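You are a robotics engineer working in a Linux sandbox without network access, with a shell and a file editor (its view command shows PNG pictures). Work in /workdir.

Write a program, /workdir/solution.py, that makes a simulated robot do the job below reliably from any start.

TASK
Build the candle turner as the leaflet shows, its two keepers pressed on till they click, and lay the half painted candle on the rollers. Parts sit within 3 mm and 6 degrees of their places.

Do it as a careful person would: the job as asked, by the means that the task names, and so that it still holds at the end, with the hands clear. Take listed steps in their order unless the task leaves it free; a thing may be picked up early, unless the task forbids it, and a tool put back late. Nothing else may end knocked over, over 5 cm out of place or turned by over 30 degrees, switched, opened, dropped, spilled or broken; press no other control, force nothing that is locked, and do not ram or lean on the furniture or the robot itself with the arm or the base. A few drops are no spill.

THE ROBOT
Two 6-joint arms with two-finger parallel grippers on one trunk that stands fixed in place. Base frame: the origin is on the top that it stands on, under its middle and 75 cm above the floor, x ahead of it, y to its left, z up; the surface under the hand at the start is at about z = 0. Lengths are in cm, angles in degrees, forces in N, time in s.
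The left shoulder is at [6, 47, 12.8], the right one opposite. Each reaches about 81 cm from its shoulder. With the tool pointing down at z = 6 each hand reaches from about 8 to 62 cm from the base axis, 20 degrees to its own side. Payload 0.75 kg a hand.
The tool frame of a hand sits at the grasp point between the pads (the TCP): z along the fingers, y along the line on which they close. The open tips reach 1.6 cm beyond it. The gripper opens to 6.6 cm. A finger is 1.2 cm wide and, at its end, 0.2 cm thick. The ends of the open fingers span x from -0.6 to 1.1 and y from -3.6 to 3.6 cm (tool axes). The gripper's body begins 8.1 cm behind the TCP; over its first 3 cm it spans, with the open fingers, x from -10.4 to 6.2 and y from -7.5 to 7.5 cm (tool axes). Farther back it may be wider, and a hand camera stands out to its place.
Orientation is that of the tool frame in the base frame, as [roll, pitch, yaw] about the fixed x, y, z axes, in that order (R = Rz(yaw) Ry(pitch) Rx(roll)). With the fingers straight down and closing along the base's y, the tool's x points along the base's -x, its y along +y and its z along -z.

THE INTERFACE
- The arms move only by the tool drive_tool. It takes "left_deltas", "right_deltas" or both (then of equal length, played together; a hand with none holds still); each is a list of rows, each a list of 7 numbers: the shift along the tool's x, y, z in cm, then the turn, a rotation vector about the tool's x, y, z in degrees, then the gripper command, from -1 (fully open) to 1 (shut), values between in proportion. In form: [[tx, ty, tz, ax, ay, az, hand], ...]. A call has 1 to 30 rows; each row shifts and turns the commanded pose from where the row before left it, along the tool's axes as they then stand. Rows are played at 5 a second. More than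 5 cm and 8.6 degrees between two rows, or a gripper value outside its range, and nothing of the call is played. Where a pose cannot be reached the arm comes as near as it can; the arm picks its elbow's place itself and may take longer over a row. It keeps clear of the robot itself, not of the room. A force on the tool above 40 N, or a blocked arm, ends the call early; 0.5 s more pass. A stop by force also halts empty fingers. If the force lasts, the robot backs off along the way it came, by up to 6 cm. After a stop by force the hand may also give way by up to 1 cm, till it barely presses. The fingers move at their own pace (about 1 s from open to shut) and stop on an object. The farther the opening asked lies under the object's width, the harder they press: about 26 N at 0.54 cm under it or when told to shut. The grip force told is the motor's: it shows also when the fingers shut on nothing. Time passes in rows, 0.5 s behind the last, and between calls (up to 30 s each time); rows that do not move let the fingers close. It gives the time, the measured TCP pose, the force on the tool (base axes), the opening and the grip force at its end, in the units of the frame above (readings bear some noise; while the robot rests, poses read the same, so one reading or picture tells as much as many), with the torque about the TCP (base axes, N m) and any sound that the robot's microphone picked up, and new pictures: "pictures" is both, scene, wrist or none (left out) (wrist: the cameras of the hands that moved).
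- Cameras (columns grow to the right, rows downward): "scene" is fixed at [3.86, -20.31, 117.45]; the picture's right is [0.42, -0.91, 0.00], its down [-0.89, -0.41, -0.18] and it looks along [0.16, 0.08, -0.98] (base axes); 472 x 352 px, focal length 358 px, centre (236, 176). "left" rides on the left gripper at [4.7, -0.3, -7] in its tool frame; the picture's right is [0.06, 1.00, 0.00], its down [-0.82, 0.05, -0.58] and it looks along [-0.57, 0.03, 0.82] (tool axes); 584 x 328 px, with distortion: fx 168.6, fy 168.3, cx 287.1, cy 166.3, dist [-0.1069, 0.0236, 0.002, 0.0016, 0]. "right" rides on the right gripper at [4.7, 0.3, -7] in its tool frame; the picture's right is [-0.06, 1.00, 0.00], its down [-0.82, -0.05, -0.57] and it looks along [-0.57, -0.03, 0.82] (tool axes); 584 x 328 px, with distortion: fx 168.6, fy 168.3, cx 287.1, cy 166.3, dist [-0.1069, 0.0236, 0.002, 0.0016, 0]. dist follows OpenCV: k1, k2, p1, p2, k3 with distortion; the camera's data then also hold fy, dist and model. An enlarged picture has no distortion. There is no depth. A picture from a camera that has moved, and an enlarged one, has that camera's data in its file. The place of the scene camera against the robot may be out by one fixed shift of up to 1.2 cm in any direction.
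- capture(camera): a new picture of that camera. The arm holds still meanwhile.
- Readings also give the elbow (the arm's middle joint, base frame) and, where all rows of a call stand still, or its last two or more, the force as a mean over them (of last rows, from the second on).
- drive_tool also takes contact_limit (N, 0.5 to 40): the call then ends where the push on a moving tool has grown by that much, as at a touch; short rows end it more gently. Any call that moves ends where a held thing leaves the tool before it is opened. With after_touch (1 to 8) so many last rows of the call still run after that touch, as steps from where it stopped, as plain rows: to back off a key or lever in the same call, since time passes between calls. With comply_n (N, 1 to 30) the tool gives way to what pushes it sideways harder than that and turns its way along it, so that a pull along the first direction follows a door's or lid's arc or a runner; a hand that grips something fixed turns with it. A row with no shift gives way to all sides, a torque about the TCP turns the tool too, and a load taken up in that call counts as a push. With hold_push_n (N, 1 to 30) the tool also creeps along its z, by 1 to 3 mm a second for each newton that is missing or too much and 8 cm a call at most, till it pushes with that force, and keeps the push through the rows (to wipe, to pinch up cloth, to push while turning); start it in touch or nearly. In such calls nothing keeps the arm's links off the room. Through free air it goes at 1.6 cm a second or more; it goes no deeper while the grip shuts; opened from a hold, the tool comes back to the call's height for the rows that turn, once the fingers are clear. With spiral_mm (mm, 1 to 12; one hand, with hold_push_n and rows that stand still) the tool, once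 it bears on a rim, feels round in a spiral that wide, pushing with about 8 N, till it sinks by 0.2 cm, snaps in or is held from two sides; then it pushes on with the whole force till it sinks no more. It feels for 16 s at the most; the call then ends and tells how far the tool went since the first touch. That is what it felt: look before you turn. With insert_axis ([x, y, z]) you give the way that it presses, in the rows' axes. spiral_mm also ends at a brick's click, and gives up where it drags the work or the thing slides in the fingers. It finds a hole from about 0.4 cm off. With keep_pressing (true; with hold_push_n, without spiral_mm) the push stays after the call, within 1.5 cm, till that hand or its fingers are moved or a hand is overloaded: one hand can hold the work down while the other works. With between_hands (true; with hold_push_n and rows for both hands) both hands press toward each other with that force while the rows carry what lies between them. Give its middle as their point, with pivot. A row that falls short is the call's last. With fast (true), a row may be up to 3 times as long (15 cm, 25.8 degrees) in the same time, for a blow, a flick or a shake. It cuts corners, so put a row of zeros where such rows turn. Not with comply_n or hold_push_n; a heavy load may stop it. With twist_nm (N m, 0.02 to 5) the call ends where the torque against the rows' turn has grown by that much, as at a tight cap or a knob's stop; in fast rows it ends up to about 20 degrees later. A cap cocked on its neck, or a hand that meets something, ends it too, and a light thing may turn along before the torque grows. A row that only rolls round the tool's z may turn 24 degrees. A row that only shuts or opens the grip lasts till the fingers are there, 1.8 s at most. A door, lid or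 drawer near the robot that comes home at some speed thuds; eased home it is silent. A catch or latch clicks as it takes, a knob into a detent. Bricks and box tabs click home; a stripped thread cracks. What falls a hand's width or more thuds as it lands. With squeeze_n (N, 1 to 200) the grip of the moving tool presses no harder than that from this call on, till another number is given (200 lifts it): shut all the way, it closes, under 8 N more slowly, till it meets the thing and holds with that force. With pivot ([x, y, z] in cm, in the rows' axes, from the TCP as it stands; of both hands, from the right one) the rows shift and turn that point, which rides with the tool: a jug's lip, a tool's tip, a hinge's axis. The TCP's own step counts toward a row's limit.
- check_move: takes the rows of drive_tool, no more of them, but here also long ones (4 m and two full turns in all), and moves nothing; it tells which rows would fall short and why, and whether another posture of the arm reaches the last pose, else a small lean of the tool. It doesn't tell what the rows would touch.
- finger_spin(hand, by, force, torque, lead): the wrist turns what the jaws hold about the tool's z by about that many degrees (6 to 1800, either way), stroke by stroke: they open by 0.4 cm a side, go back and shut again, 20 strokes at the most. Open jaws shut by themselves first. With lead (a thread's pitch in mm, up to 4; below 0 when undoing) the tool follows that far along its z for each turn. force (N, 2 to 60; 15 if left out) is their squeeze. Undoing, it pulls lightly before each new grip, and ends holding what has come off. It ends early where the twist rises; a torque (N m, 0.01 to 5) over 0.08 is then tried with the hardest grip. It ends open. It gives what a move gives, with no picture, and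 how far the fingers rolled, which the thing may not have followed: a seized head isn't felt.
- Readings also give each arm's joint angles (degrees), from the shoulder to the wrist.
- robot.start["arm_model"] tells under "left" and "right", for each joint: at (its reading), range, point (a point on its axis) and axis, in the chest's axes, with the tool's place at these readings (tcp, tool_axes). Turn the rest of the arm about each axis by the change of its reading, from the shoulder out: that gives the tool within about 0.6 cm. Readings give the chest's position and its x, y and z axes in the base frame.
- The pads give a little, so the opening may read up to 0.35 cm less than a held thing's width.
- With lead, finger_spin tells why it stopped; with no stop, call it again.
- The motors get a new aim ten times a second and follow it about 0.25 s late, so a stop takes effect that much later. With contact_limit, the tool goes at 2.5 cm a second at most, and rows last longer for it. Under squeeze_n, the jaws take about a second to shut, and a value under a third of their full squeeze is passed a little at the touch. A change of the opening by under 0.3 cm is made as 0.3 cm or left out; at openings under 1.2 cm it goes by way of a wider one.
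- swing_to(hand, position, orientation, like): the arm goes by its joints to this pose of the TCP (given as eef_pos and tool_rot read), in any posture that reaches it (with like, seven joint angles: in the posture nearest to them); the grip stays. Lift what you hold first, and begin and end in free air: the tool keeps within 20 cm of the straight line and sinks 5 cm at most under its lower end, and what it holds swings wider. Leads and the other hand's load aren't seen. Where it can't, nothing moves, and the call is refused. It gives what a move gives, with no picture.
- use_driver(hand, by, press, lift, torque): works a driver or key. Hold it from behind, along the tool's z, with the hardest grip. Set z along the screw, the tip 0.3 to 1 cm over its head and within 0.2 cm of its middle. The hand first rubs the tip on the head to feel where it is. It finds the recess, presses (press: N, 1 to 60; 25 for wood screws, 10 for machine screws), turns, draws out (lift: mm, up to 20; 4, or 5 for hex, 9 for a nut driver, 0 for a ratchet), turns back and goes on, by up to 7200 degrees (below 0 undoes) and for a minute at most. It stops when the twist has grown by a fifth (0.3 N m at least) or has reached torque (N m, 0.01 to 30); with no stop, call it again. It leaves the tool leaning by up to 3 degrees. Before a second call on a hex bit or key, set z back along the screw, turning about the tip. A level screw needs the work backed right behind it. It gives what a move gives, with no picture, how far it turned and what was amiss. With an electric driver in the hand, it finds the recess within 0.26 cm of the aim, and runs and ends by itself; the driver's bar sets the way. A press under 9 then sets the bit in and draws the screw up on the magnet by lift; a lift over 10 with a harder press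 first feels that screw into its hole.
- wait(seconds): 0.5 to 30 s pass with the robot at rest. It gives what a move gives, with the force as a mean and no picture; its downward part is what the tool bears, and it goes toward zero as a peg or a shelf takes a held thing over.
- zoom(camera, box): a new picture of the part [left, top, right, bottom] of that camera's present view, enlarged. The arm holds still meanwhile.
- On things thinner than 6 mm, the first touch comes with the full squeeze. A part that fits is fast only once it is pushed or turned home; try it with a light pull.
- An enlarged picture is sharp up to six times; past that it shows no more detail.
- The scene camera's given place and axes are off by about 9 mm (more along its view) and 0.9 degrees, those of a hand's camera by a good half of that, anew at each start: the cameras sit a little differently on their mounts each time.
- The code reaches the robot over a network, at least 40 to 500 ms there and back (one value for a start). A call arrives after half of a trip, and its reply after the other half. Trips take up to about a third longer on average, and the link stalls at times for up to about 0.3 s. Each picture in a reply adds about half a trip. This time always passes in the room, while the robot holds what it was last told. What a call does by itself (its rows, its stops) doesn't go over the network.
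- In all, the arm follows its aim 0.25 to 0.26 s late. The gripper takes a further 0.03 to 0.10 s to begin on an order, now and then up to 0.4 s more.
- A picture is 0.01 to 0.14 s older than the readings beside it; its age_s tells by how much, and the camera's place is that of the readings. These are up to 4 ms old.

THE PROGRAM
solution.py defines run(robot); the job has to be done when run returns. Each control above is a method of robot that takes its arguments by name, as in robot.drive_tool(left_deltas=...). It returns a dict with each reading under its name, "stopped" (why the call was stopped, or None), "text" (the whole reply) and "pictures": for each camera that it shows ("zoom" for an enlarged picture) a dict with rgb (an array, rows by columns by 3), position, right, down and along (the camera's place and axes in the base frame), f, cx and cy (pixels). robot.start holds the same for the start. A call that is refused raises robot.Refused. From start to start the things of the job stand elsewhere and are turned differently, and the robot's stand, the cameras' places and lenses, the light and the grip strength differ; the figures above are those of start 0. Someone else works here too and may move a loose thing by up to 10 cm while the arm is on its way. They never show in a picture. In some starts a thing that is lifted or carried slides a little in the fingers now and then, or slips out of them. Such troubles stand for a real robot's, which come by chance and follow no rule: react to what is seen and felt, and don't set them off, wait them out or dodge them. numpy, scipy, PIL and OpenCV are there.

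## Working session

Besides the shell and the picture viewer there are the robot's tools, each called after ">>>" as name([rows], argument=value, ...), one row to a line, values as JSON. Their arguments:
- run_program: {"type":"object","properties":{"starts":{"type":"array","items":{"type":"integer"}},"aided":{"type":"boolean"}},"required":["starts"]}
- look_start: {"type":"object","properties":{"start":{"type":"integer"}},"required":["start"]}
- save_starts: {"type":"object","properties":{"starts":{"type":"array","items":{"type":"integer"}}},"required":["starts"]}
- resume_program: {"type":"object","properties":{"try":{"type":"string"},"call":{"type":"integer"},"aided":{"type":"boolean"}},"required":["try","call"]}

Start 0 reads:
time_s: 0.0
left_eef_pos: [39.54, 46.98, 20.36]
left_tool_rot: [179.9, -0.8, -179.9]
left_contact_force: [-0.3, 0.5, -0.7]
left_ft_torque: [-0.01, 0.03, 0.03]
left_gripper_width: 6.6
left_finger_force: 0.2
left_joint angles: [0.1, -3.8, 0.0, 99.2, -0.1, 85.4, 0.1]
left_elbow: [9.9, 47.0, 43.1]
right_eef_pos: [33.07, -49.32, 31.39]
right_tool_rot: [-179.9, -0.7, 179.9]
right_contact_force: [-0.1, 0.1, 0.0]
right_ft_torque: [-0.04, 0.0, -0.02]
right_gripper_width: 6.6
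right_finger_force: 0.0
right_joint angles: [-4.8, -14.1, 0.0, 88.6, -0.2, 106.2, -4.8]
right_elbow: [4.5, -46.89, 43.4]
chest position: [-0.0, -0.0, 12.79]
chest axes: [[1.0, 0.0004, 0.0], [-0.0004, 1.0, 0.0], [0.0, 0.0, 1.0]]
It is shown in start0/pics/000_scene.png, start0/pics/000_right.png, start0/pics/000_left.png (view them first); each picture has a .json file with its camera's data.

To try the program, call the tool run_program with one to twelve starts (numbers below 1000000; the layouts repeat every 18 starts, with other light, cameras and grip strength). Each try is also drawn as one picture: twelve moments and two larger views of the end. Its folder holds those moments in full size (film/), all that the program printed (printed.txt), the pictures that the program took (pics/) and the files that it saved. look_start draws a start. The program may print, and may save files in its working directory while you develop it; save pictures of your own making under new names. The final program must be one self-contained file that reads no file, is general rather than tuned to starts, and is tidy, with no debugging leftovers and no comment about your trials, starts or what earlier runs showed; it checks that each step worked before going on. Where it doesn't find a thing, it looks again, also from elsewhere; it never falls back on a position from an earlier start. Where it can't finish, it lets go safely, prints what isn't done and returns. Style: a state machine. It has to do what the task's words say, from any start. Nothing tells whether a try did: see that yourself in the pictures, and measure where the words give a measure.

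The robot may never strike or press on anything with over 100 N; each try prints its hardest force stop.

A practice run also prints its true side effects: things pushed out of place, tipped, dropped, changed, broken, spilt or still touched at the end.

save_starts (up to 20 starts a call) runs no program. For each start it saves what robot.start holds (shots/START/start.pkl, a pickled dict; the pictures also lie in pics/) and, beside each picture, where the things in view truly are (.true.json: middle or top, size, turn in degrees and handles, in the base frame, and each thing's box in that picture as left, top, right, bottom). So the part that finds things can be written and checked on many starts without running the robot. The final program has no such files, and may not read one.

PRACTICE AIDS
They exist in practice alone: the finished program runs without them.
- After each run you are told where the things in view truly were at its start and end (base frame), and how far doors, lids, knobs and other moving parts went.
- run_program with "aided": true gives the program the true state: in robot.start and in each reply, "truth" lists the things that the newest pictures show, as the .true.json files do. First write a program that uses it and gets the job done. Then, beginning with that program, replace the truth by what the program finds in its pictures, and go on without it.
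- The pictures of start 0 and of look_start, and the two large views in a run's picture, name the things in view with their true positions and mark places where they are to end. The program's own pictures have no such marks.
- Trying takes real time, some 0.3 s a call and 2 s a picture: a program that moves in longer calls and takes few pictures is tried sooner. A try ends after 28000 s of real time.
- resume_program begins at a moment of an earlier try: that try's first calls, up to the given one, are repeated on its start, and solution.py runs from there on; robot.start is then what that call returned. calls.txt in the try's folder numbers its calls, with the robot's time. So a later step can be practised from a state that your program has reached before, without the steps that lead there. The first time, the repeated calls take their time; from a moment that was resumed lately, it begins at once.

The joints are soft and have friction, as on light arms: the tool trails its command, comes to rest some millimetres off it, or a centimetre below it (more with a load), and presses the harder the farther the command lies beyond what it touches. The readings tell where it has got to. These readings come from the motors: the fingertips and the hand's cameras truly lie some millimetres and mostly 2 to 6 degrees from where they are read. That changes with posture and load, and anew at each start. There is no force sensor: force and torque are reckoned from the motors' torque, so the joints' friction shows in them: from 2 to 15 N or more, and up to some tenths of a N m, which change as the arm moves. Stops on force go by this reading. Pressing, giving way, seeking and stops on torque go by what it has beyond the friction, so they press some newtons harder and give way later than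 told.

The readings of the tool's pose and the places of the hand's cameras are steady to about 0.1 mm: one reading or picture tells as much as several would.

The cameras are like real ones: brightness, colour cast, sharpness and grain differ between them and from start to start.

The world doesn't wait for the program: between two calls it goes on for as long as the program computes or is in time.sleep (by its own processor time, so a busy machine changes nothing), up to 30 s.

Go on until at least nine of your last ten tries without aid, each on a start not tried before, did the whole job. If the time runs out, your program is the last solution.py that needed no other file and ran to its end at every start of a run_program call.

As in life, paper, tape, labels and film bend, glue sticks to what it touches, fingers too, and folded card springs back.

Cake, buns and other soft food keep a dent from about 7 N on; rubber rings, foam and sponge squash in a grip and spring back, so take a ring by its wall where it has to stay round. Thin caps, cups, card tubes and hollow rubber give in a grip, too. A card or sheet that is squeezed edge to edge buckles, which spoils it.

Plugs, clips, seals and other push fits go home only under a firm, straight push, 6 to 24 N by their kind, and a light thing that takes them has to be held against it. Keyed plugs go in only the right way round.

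```bash
cd /workdir; ls -laR . | head -50; cat start0/pics/*.json; nproc; free -g; python3 -V; python3 -c "import cv2, scipy, numpy; print(cv2.__version__, scipy.__version__, numpy.__version__)"
```

```text
.:
total 16
drwxr-xr-x  4 agent agent 4096 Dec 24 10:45 .
drwxr-xr-x 22 root  root  4096 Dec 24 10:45 ..
drwxr-xr-x  2 agent agent 4096 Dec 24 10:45 pics
drwxr-xr-x  3 agent agent 4096 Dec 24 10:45 start0

./pics:
total 8
drwxr-xr-x 2 agent agent 4096 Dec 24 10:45 .
drwxr-xr-x 4 agent agent 4096 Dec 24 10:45 ..

./start0:
total 12
drwxr-xr-x 3 agent agent 4096 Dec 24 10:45 .
drwxr-xr-x 4 agent agent 4096 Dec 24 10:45 ..
drwxr-xr-x 2 agent agent 4096 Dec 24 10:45 pics

./start0/pics:
total 820
drwxr-xr-x 2 agent agent   4096 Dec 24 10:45 .
drwxr-xr-x 3 agent agent   4096 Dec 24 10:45 ..
-rw-r--r-- 1 agent agent    271 Jan  1  1970 000_left.json
-rw-r--r-- 1 agent agent 249884 Jan  1  1970 000_left.png
-rw-r--r-- 1 agent agent    274 Jan  1  1970 000_right.json
-rw-r--r-- 1 agent agent 245919 Jan  1  1970 000_right.png
-rw-r--r-- 1 agent agent    195 Jan  1  1970 000_scene.json
-rw-r--r-- 1 agent agent 315145 Jan  1  1970 000_scene.png
{"position": [35.04, 46.61, 27.46], "right": [-0.0617, 0.9981, 0.0032], "down": [0.8239, 0.0492, 0.5646], "along": [0.5634, 0.0374, -0.8253], "f": 168.6, "cx": 287.1, "cy": 166.3, "fy": 168.3, "dist": [-0.1069, 0.0236, 0.002, 0.0016, 0], "model": "radial", "age_s": 0.05}{"position": [28.4, -49.01, 38.41], "right": [0.0605, 0.9981, -0.0018], "down": [0.8238, -0.0488, 0.5647], "along": [0.5636, -0.0356, -0.8253], "f": 168.6, "cx": 287.1, "cy": 166.3, "fy": 168.3, "dist": [-0.1069, 0.0236, 0.002, 0.0016, 0], "model": "radial", "age_s": 0.049}{"position": [3.86, -20.31, 117.45], "right": [0.4216, -0.9068, 0.0], "down": [-0.8919, -0.4147, -0.1806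], "along": [0.1637, 0.0761, -0.9836], "f": 358.4, "cx": 236.0, "cy": 176.0, "age_s": 0.05}2
               total        used        free      shared  buff/cache   available
Mem:               3           0           3           0           0           3
Swap:              0           0           0
Python 3.13.15
4.12.0 1.16.1 2.3.5
```

View /workdir/start0/pics/000_scene.png

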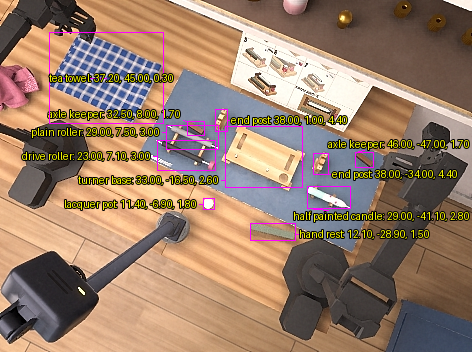

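View /workdir/start0/pics/000_right.png

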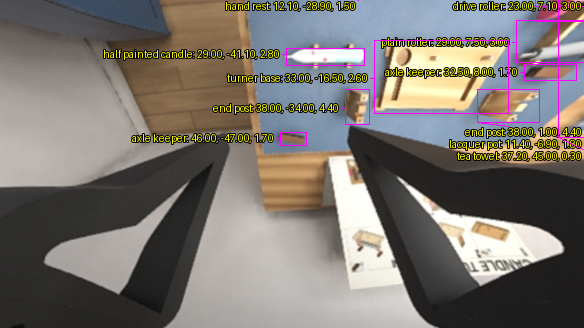

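View /workdir/start0/pics/000_left.png

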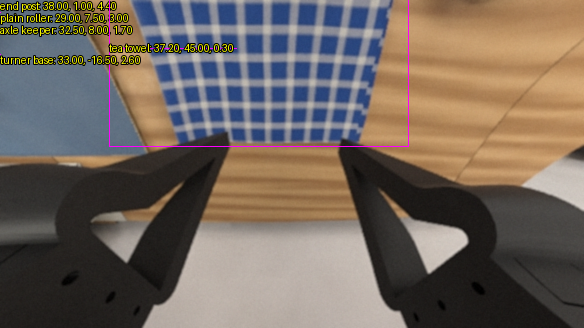

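>>> save_starts(starts=[0,1,2,3,4,5,6,7,8,9,10,11,12,13,14,15,16,17])

```text
shots/0: start.pkl, pics/000_scene.true.json, pics/000_right.true.json, pics/000_left.true.json
shots/1: start.pkl, pics/000_scene.true.json, pics/000_right.true.json, pics/000_left.true.json
shots/2: start.pkl, pics/000_scene.true.json, pics/000_right.true.json, pics/000_left.true.json
shots/3: start.pkl, pics/000_scene.true.json, pics/000_right.true.json, pics/000_left.true.json
shots/4: start.pkl, pics/000_scene.true.json, pics/000_right.true.json, pics/000_left.true.json
shots/5: start.pkl, pics/000_scene.true.json, pics/000_right.true.json, pics/000_left.true.json
shots/6: start.pkl, pics/000_scene.true.json, pics/000_right.true.json, pics/000_left.true.json
shots/7: start.pkl, pics/000_scene.true.json, pics/000_right.true.json, pics/000_left.true.json
shots/8: start.pkl, pics/000_scene.true.json, pics/000_right.true.json, pics/000_left.true.json
shots/9: start.pkl, pics/000_scene.true.json, pics/000_right.true.json, pics/000_left.true.json
shots/10: start.pkl, pics/000_scene.true.json, pics/000_right.true.json, pics/000_left.true.json
shots/11: start.pkl, pics/000_scene.true.json, pics/000_right.true.json, pics/000_left.true.json
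shots/12: start.pkl, pics/000_scene.true.json, pics/000_right.true.json, pics/000_left.true.json
shots/13: start.pkl, pics/000_scene.true.json, pics/000_right.true.json, pics/000_left.true.json
shots/14: start.pkl, pics/000_scene.true.json, pics/000_right.true.json, pics/000_left.true.json
shots/15: start.pkl, pics/000_scene.true.json, pics/000_right.true.json, pics/000_left.true.json
shots/16: start.pkl, pics/000_scene.true.json, pics/000_right.true.json, pics/000_left.true.json
shots/17: start.pkl, pics/000_scene.true.json, pics/000_right.true.json, pics/000_left.true.json
```

```bash
cd /workdir; cat > solution.py <<'E'
import pickle
def run(robot):
    s=robot.start
    for k,v in s.items():
        if k!='pictures': print(k, ':', v)
    print([m for m in dir(robot) if not m.startswith('_')])
    for box in ([235,25,355,115],[238,28,298,92],[290,45,350,110],[145,100,235,180],[215,115,310,195],[295,140,385,215]):
        r=robot.zoom(camera='scene',box=box)
        print(r['text'])
        print({k:(v.shape if k=='rgb' else v) for k,v in r['pictures']['zoom'].items()})
    r=robot.zoom(camera='right',box=[270,10,450,150])
    print({k:(v.shape if k=='rgb' else v) for k,v in r['pictures']['zoom'].items()})
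E
```

```text
(no output)
```

>>> run_program(starts=[0], aided=true)

```text
start 0: the program ran to its end; ended at 3 s after 7 calls; force stops 0; side effects: none; picture: runs/002_start0/film.png
truly, at the start (base frame, cm): end post middle [38.0, 1.0, 4.4], turned -90.0 degrees; end post middle [38.0, -34.0, 4.4], turned -90.0 degrees; plain roller middle [29.0, 7.5, 3.0], turned -180.0 degrees; drive roller middle [23.0, 7.1, 3.0], turned 2.0 degrees; hand rest middle [12.1, -28.9, 1.5], turned -79.0 degrees; half painted candle middle [29.0, -41.1, 2.8], turned 0.0 degrees; lacquer pot middle [11.4, -6.9, 1.8], turned -60.0 degrees; axle keeper middle [32.5, 8.0, 1.7], turned -8.0 degrees; axle keeper middle [46.0, -47.0, 1.7], turned -15.0 degrees; tea towel middle [37.2, 45.0, 0.3], its own corners [[48.6, 61.7, 0.1], [48.1, 61.5, 0.3], [48.2, 60.9, 0.4], [48.2, 60.4, 0.6]], 26% lying open; turner base middle [33.0, -16.5, 2.6], turned -90.0 degrees
truly, at the end (base frame, cm): end post middle [38.0, 1.0, 4.4], turned -90.0 degrees; end post middle [38.0, -34.0, 4.4], turned -90.0 degrees; plain roller middle [29.0, 7.5, 3.0], turned -180.0 degrees; drive roller middle [23.0, 7.1, 3.0], turned 2.0 degrees; hand rest middle [12.1, -28.9, 1.5], turned -79.0 degrees; half painted candle middle [29.0, -41.1, 2.8], turned 0.0 degrees; lacquer pot middle [11.4, -6.9, 1.8], turned -60.0 degrees; axle keeper middle [32.5, 8.0, 1.7], turned -8.0 degrees; axle keeper middle [46.0, -47.0, 1.7], turned -15.0 degrees; tea towel middle [37.2, 45.0, 0.3], its own corners [[48.6, 61.7, 0.1], [48.1, 61.5, 0.3], [48.2, 60.9, 0.4], [48.2, 60.4, 0.6]], 26% lying open; turner base middle [33.0, -16.5, 2.6], turned -90.0 degrees
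 [33.31, -49.28, 38.55], [33.17, -49.3, 28.08]], 'axis': [[0.0, 0.0, 1.0], [0.0832, 0.9965, 0.0], [0.0, 0.0, 0.0], [0.0832, 0.9965, 0.0], [0.9605, -0.0802, 0.2666], [0.084, 0.9965, -0.0028], [-0.0137, -0.0017, -0.9999]], 'slides': [False, False, False, False, False, False, False], 'tcp': [33.04, -49.31, 18.58], 'tool_axes': [[-0.9999, 0.0017, 0.013], [0.0016, 1.0, -0.0017], [-0.013, -0.0017, -0.9999]]}}
['Refused', 'start']
3.91 times; it has an f, cx and cy of its own
{'position': array([  3.86, -20.31, 117.45]), 'right': array([ 0.4216, -0.9068,  0.    ]), 'down': array([-0.8919, -0.4147, -0.1806]), 'along': array([ 0.1637,  0.0761, -0.9836]), 'f': 1401.9, 'cx': 5.2, 'cy': 590.6, 'age_s': 0.087, 'rgb': (352, 472, 3)}
5.50 times; it has an f, cx and cy of its own
{'position': array([  3.86, -20.31, 117.45]), 'right': array([ 0.4216, -0.9068,  0.    ]), 'down': array([-0.8919, -0.4147, -0.1806]), 'along': array([ 0.1637,  0.0761, -0.9836]), 'f': 1971.4, 'cx': 60.0, 'cy': 814.0, 'age_s': 0.076, 'rgb': (352, 472, 3)}
5.42 times; it has an f, cx and cy of its own
{'position': array([  3.86, -20.31, 117.45]), 'right': array([ 0.4216, -0.9068,  0.    ]), 'down': array([-0.8919, -0.4147, -0.1806]), 'along': array([ 0.1637,  0.0761, -0.9836]), 'f': 1941.1, 'cx': -218.9, 'cy': 709.4, 'age_s': 0.093, 'rgb': (352, 472, 3)}
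4.40 times; it has an f, cx and cy of its own
{'position': array([  3.86, -20.31, 117.45]), 'right': array([ 0.4216, -0.9068,  0.    ]), 'down': array([-0.8919, -0.4147, -0.1806]), 'along': array([ 0.1637,  0.0761, -0.9836]), 'f': 1577.1, 'cx': 438.4, 'cy': 334.4, 'age_s': 0.052, 'rgb': (352, 472, 3)}
4.40 times; it has an f, cx and cy of its own
{'position': array([  3.86, -20.31, 117.45]), 'right': array([ 0.4216, -0.9068,  0.    ]), 'down': array([-0.8919, -0.4147, -0.1806]), 'along': array([ 0.1637,  0.0761, -0.9836]), 'f': 1577.1, 'cx': 119.4, 'cy': 268.4, 'age_s': 0.062, 'rgb': (352, 472, 3)}
4.69 times; it has an f, cx and cy of its own
{'position': array([  3.86, -20.31, 117.45]), 'right': array([ 0.4216, -0.9068,  0.    ]), 'down': array([-0.8919, -0.4147, -0.1806]), 'along': array([ 0.1637,  0.0761, -0.9836]), 'f': 1682.3, 'cx': -252.1, 'cy': 169.0, 'age_s': 0.062, 'rgb': (352, 472, 3)}
{'position': array([ 28.39, -49.04,  38.41]), 'right': array([ 0.0612,  0.9981, -0.0035]), 'down': array([ 0.8241, -0.0485,  0.5644]), 'along': array([ 0.5632, -0.0374, -0.8255]), 'f': 339.1, 'cx': 125.3, 'cy': 360.1, 'age_s': 0.03, 'rgb': (327, 584, 3)}
```

```bash
cd /workdir; ls -R runs | head -60; cat runs/002_start0/printed.txt | cut -c1-3000; cat runs/002_start0/calls.txt; cat shots/0/pics/000_scene.true.json
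```

```text
runs:
002_start0

runs/002_start0:
calls.txt
film
film.png
pics
printed.txt
solution.py

runs/002_start0/film:
00_0s.png
01_0s.png
02_0s.png
03_0s.png
04_0s.png
05_0s.png
06_3s.png
07_3s.png
08_3s.png
09_3s.png
10_3s.png
11_3s.png

runs/002_start0/pics:
000_left.json
000_left.png
000_right.json
000_right.png
000_scene.json
000_scene.png
001_zoom.json
001_zoom.png
002_zoom.json
002_zoom.png
003_zoom.json
003_zoom.png
004_zoom.json
004_zoom.png
005_zoom.json
005_zoom.png
006_zoom.json
006_zoom.png
007_zoom.json
007_zoom.png
stopped : None
text : time_s: 0.0
left_eef_pos: [39.54, 46.98, 20.36]
left_tool_rot: [179.9, -0.8, -179.9]
left_contact_force: [-0.3, 0.5, -0.7]
left_ft_torque: [-0.01, 0.03, 0.03]
left_gripper_width: 6.6
left_finger_force: 0.2
left_joint angles: [0.1, -3.8, 0.0, 99.2, -0.1, 85.4, 0.1]
left_elbow: [9.9, 47.0, 43.1]
right_eef_pos: [33.07, -49.32, 31.39]
right_tool_rot: [-179.9, -0.7, 179.9]
right_contact_force: [-0.1, 0.1, 0.0]
right_ft_torque: [-0.04, 0.0, -0.02]
right_gripper_width: 6.6
right_finger_force: 0.0
right_joint angles: [-4.8, -14.1, 0.0, 88.6, -0.2, 106.2, -4.8]
right_elbow: [4.5, -46.89, 43.4]
chest position: [-0.0, -0.0, 12.79]
chest axes: [[1.0, 0.0004, 0.0], [-0.0004, 1.0, 0.0], [0.0, 0.0, 1.0]]
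time_s : 0.0
left_eef_pos : [39.54, 46.98, 20.36]
left_tool_rot : [179.9, -0.8, -179.9]
left_contact_force : [-0.3, 0.5, -0.7]
left_ft_torque : [-0.01, 0.03, 0.03]
left_gripper_width : 6.6
left_finger_force : 0.2
left_joint angles : [0.1, -3.8, 0.0, 99.2, -0.1, 85.4, 0.1]
left_elbow : [9.9, 47.0, 43.1]
right_eef_pos : [33.07, -49.32, 31.39]
right_tool_rot : [-179.9, -0.7, 179.9]
right_contact_force : [-0.1, 0.1, 0.0]
right_ft_torque : [-0.04, 0.0, -0.02]
right_gripper_width : 6.6
right_finger_force : 0.0
right_joint angles : [-4.8, -14.1, 0.0, 88.6, -0.2, 106.2, -4.8]
right_elbow : [4.5, -46.89, 43.4]
chest position : [-0.0, -0.0, 12.79]
chest axes : [[1.0, 0.0004, 0.0], [-0.0004, 1.0, 0.0], [0.0, 0.0, 1.0]]
truth : [{'name': 'end post', 'centre': [38.0, 1.0, 4.4], 'size': [1.4, 5.6, 6.9], 'yaw': -90.0, 'tilt': 0, 'foot_top_z': [0.9, 7.8]}, {'name': 'end post', 'centre': [38.0, -34.0, 4.4], 'size': [1.4, 5.6, 6.9], 'yaw': -90.0, 'tilt': 0, 'foot_top_z': [0.9, 7.8]}, {'name': 'plain roller', 'centre': [29.0, 7.5, 3.0], 'size': [1.8, 1.8, 18.8], 'yaw': -180.0, 'tilt': 90, 'foot_top_z': [2.1, 4.0]}, {'name': 'drive roller', 'centre': [23.0, 7.1, 3.0], 'size': [2.8, 2.8, 20.6], 'yaw': 2.0, 'tilt': 90, 'foot_top_z': [1.6, 4.4]}, {'name': 'hand rest', 'centre': [12.1, -28.9, 1.5], 'size': [14.0, 2.2, 3.0], 'yaw': -79.0, 'tilt': 0, 'foot_top_z': [0.0, 3.0]}, {'name': 'half painted candle', 'centre': [29.0, -41.1, 2.8], 'size': [2.2, 2.2, 14.2], 'yaw': 0.0, 'tilt': 90, 'foot_top_z': [1.6, 4.0]}, {'name': 'lacquer pot', 'centre': [11.4, -6.9, 1.8], 'size': [3.2, 3.2, 3.6], 'yaw': -60.0, 'tilt': 0, 'foot_top_z': [0.0, 3.6]}, {'name': 'axle keeper', 'centre': [32.5, 8.0, 1.7], 'size': [1.6, 5.8, 1.6], 'yaw': -8.0, 'tilt': 0, 'foot_top_z': [0.9, 2.5]}, {'name': 'axle keeper', 'centre':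 [46.0, -47.0, 1.7], 'size': [1.6, 5.8, 1.6], 'yaw': -15.0, 'tilt': 0, 'foot_top_z': [0.9, 2.5]}, {'name': 'tea towel', 'centre': [37.2, 45.0, 0.3], 'corners': [[25.4, 61.2, 0.1], [25.4, 28.5, 0.1], [48.2, 28.6, 0.2], [48.6, 61.7, 0.1]], 'top_z': 1.6, 'own_corners': [[48.6, 61.7, 0.1], [48.1, 61.5, 0.3], [48.2, 60.9, 0.4], [48.2, 60.4, 0.6]], 'lies_open': 0.26}, {'name': 'turner base', 'centre': [33.0, -16.5, 2.6], 'size': [22.4, 12.0, 3.4], 'yaw': -90.0, 'tilt': 0, 'foot_top_z': [0.9, 4.3]}]
arm_model : {'left': {'at': [0.11, -3.8, 0.0, 99.17, -0.11, 85.43, 0.14], 'range': [[-175.0, 175.0], [-104.0, 70.0], [0.0, 0.0], [2.0, 178.0], [-175.0, 175.0], [-105.0, 126.0], [-175.0, 175.0]], 'point': [[6.0, 47.0, -4.8], [6.0, 47.0, 0.0], [6.0, 47.0, 0.0], [9.95, 46.99, 30.33], [29.87, 46.95, 28.46], [39.82, 46.94, 27.52], [39.68, 46.96, 17.05]], 'axis': [[0.0, 0.0, -1.0], [0.0019, 1.0, 0.0], [0.0, 0.0, 0.0], [0.0019, 1.0, 0.0], [-0.9956, 0.0019, 0.0937], [0.0021, 1.0, 0.0018], [0.0141, -0.0019, 0.9999]], 'slides': [False, False, False, False, False, False, False], 'tcp': [39.55, 46.97, 7.55], 'tool_axes': [[-0.9999, -0.0012, 0.0133], [-0.0011, 1.0, 0.0019], [-0.0133, 0.0019, -0.9999]]}, 'right': {'at': [-4.77, -14.06, 0.0, 88.6, -0.17, 106.24, -4.77], 'range': [[-175.0, 175.0], [-104.0, 70.0], [0.0, 0.0], [2.0, 178.0], [-175.0, 175.0], [-105.0, 126.0], [-175.0, 175.0]], 'point': [[6.0, -47.0, -4.8], [6.0, -47.0, 0.0], [6.0, -47.0, 0.0], [4.5, -46.87, 30.55], [23.71, -48.48, 35.88], [33.31, -49.28, 38.55], [33.17, -49.3, 28.08]], 'axis': [[0.0, 0.0, 1.0], [0.0832, 0.9965, 0.0], [0.0, 0.0, 0.0], [0.0832, 0.9965, 0.0], [0.9605, -0.0802, 0.2666], [0.084, 0.9965, -0.0028], [-0.0137, -0.0017, -0.9999]], 'slides': [False, False, False, False, False, False, False], 'tcp': [33.04, -49.31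, 18.58], 'tool_axes': [[-0.9999, 0.0017, 0.013], [0.0016, 1.0, -0.0017], [-0.013, -0.0017, -0.9999]]}}
['Refused', 'start']
3.91 times; it has an f, cx and cy of its own
{'position': array([  3.86, -20.31, 117.45]), 'right': array([ 0.4216, -0.9068,  0.    ]), 'down': array([-0.8919, -0.4147, -0.1806]), 'along': array([ 0.1637,  0.0761, -0.9836]), 'f': 1401.9, 'cx': 5.2, 'cy': 590.6, 'age_s': 0.087, 'rgb': (352, 472, 3)}
5.50 times; it has an f, cx and cy of its own
{'position': array([  3.86, -20.31, 117.45]), 'right': array([ 0.4216, -0.9068,  0.    ]), 'down': array([-0.8919, -0.4147, -0.1806]), 'along': array([ 0.1637,  0.0761, -0.9836]), 'f': 1971.4, 'cx': 60.0, 'cy': 814.0, 'age_s': 0.076, 'rgb': (352, 472, 3)}
5.42 times; it has an f, cx and cy of its own
{'position': array([  3.86, -20.31, 117.45]), 'right': array([ 0.4216, -0.9068,  0.    ]), 'down': array([-0.8919, -0.4147, -0.1806]), 'along': array([ 0.1637,  0.0761, -0.9836]), 'f': 1941.1, 'cx': -218.9, 'cy': 709.4, 'age_s': 0.093, 'rgb': (352, 472, 3)}
4.40 times; it has an f, cx and cy of its own
{'position': array([  3.86, -20.31, 117.45]), 'right': array([ 0.4216, -0.9068,  0.    ]), 'down': array([-0.8919, -0.4147, -0.1806]), 'along': array([ 0.1637,  0.0761, -0.9836]), 'f': 1577.1, 'cx': 438.4, 'cy': 334.4, 'age_s': 0.052, 'rgb': (352, 472, 3)}
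4.40 times; it has an f, cx and cy of its own
{'position': array([  3.86, -20.31, 117.45]), 'right': array([ 0.4216, -0.9068,  0.    ]), 'down': array([-0.8919, -0.4147, -0.1806]), 'along': array([ 0.1637,  0.0761, -0.9836]), 'f': 1577.1, 'cx': 119.4, 'cy': 268.4, 'age_s': 0.062, 'rgb': (352, 472, 3)}
4.69 times; it has an f, cx and cy of its own
{'position': array([  3.86, -20.31, 117.45]), 'right': array([ 0.4216, -0.9068,  0.    ]), 'down': array([-0.8919, -0.4147, -0.1806]), 'along': array([ 0.1637,  0.0761, -0.9836]), 'f': 1682.3, 'cx': -252.1, 'cy': 169.0, 'age_s': 0.062, 'rgb': (352, 472, 3)}
{'position': array([ 28.39, -49.04,  38.41]), 'right': array([ 0.0612,  0.9981, -0.0035]), 'down': array([ 0.8241, -0.0485,  0.5644]), 'along': array([ 0.5632, -0.0374, -0.8255]), 'f': 339.1, 'cx': 125.3, 'cy': 360.1, 'age_s': 0.03, 'rgb': (327, 584, 3)}
1 0.2 s zoom
2 0.6 s zoom
3 0.9 s zoom
4 1.3 s zoom
5 1.7 s zoom
6 2.1 s zoom
7 2.5 s zoom
{"time_s": 0.0, "things": [{"name": "end post", "centre": [38.0, 1.0, 4.4], "size": [1.4, 5.6, 6.9], "yaw": -90.0, "tilt": 0, "foot_top_z": [0.9, 7.8], "box": [215, 109, 227, 131]}, {"name": "end post", "centre": [38.0, -34.0, 4.4], "size": [1.4, 5.6, 6.9], "yaw": -90.0, "tilt": 0, "foot_top_z": [0.9, 7.8], "box": [313, 153, 328, 174]}, {"name": "plain roller", "centre": [29.0, 7.5, 3.0], "size": [1.8, 1.8, 18.8], "yaw": -180.0, "tilt": 90, "foot_top_z": [2.1, 4.0], "box": [166, 125, 218, 149]}, {"name": "drive roller", "centre": [23.0, 7.1, 3.0], "size": [2.8, 2.8, 20.6], "yaw": 2.0, "tilt": 90, "foot_top_z": [1.6, 4.4], "box": [157, 140, 215, 170]}, {"name": "hand rest", "centre": [12.1, -28.9, 1.5], "size": [14.0, 2.2, 3.0], "yaw": -79.0, "tilt": 0, "foot_top_z": [0.0, 3.0], "box": [250, 223, 295, 240]}, {"name": "half painted candle",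 "centre": [29.0, -41.1, 2.8], "size": [2.2, 2.2, 14.2], "yaw": 0.0, "tilt": 90, "foot_top_z": [1.6, 4.0], "box": [307, 186, 350, 208]}, {"name": "lacquer pot", "centre": [11.4, -6.9, 1.8], "size": [3.2, 3.2, 3.6], "yaw": -60.0, "tilt": 0, "foot_top_z": [0.0, 3.6], "box": [203, 198, 214, 209]}, {"name": "axle keeper", "centre": [32.5, 8.0, 1.7], "size": [1.6, 5.8, 1.6], "yaw": -8.0, "tilt": 0, "foot_top_z": [0.9, 2.5], "box": [187, 121, 204, 135]}, {"name": "axle keeper", "centre": [46.0, -47.0, 1.7], "size": [1.6, 5.8, 1.6], "yaw": -15.0, "tilt": 0, "foot_top_z": [0.9, 2.5], "box": [355, 152, 373, 167]}, {"name": "tea towel", "centre": [37.2, 45.0, 0.3], "corners": [[25.4, 61.2, 0.1], [25.4, 28.5, 0.1], [48.2, 28.6, 0.2], [48.6, 61.7, 0.1]], "top_z": 1.6, "own_corners": [[48.6, 61.7, 0.1], [48.1, 61.5, 0.3], [48.2, 60.9, 0.4], [48.2, 60.4, 0.6]], "lies_open": 0.26, "box": [49, 32, 163, 123]}, {"name": "turner base", "centre": [33.0, -16.5, 2.6], "size": [22.4, 12.0, 3.4], "yaw": -90.0, "tilt": 0, "foot_top_z": [0.9, 4.3], "box": [225, 126, 302, 187]}]}
```

View /workdir/runs/002_start0/pics/001_zoom.png

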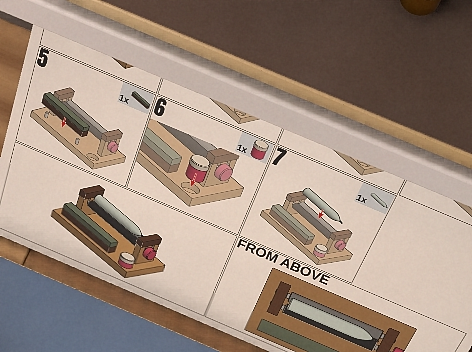

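```bash
cd /workdir; mkdir -p tmp; cat > mont.py <<'E'
import sys,cv2,numpy as np
def mont(files,out,cols=2,scale=1.0,labels=None):
    ims=[cv2.imread(f) if isinstance(f,str) else f for f in files]
    ims=[cv2.resize(i,None,fx=scale,fy=scale,interpolation=cv2.INTER_CUBIC if scale>1 else cv2.INTER_AREA) for i in ims]
    h=max(i.shape[0] for i in ims);w=max(i.shape[1] for i in ims)
    rows=(len(ims)+cols-1)//cols
    M=np.zeros((rows*h,cols*w,3),np.uint8)
    for k,i in enumerate(ims):
        r,c=divmod(k,cols);M[r*h:r*h+i.shape[0],c*w:c*w+i.shape[1]]=i
        if labels: cv2.putText(M,str(labels[k]),(c*w+4,r*h+14),0,0.5,(0,255,255),1)
    cv2.imwrite(out,M)
if __name__=='__main__':
    mont(sys.argv[4:],sys.argv[1],int(sys.argv[2]),float(sys.argv[3]),[f.split('/')[-1][:-4] for f in sys.argv[4:]])
E
python3 mont.py tmp/a.png 2 1.6 runs/002_start0/pics/00[2-7]_zoom.png
```

```text
(no output)
```

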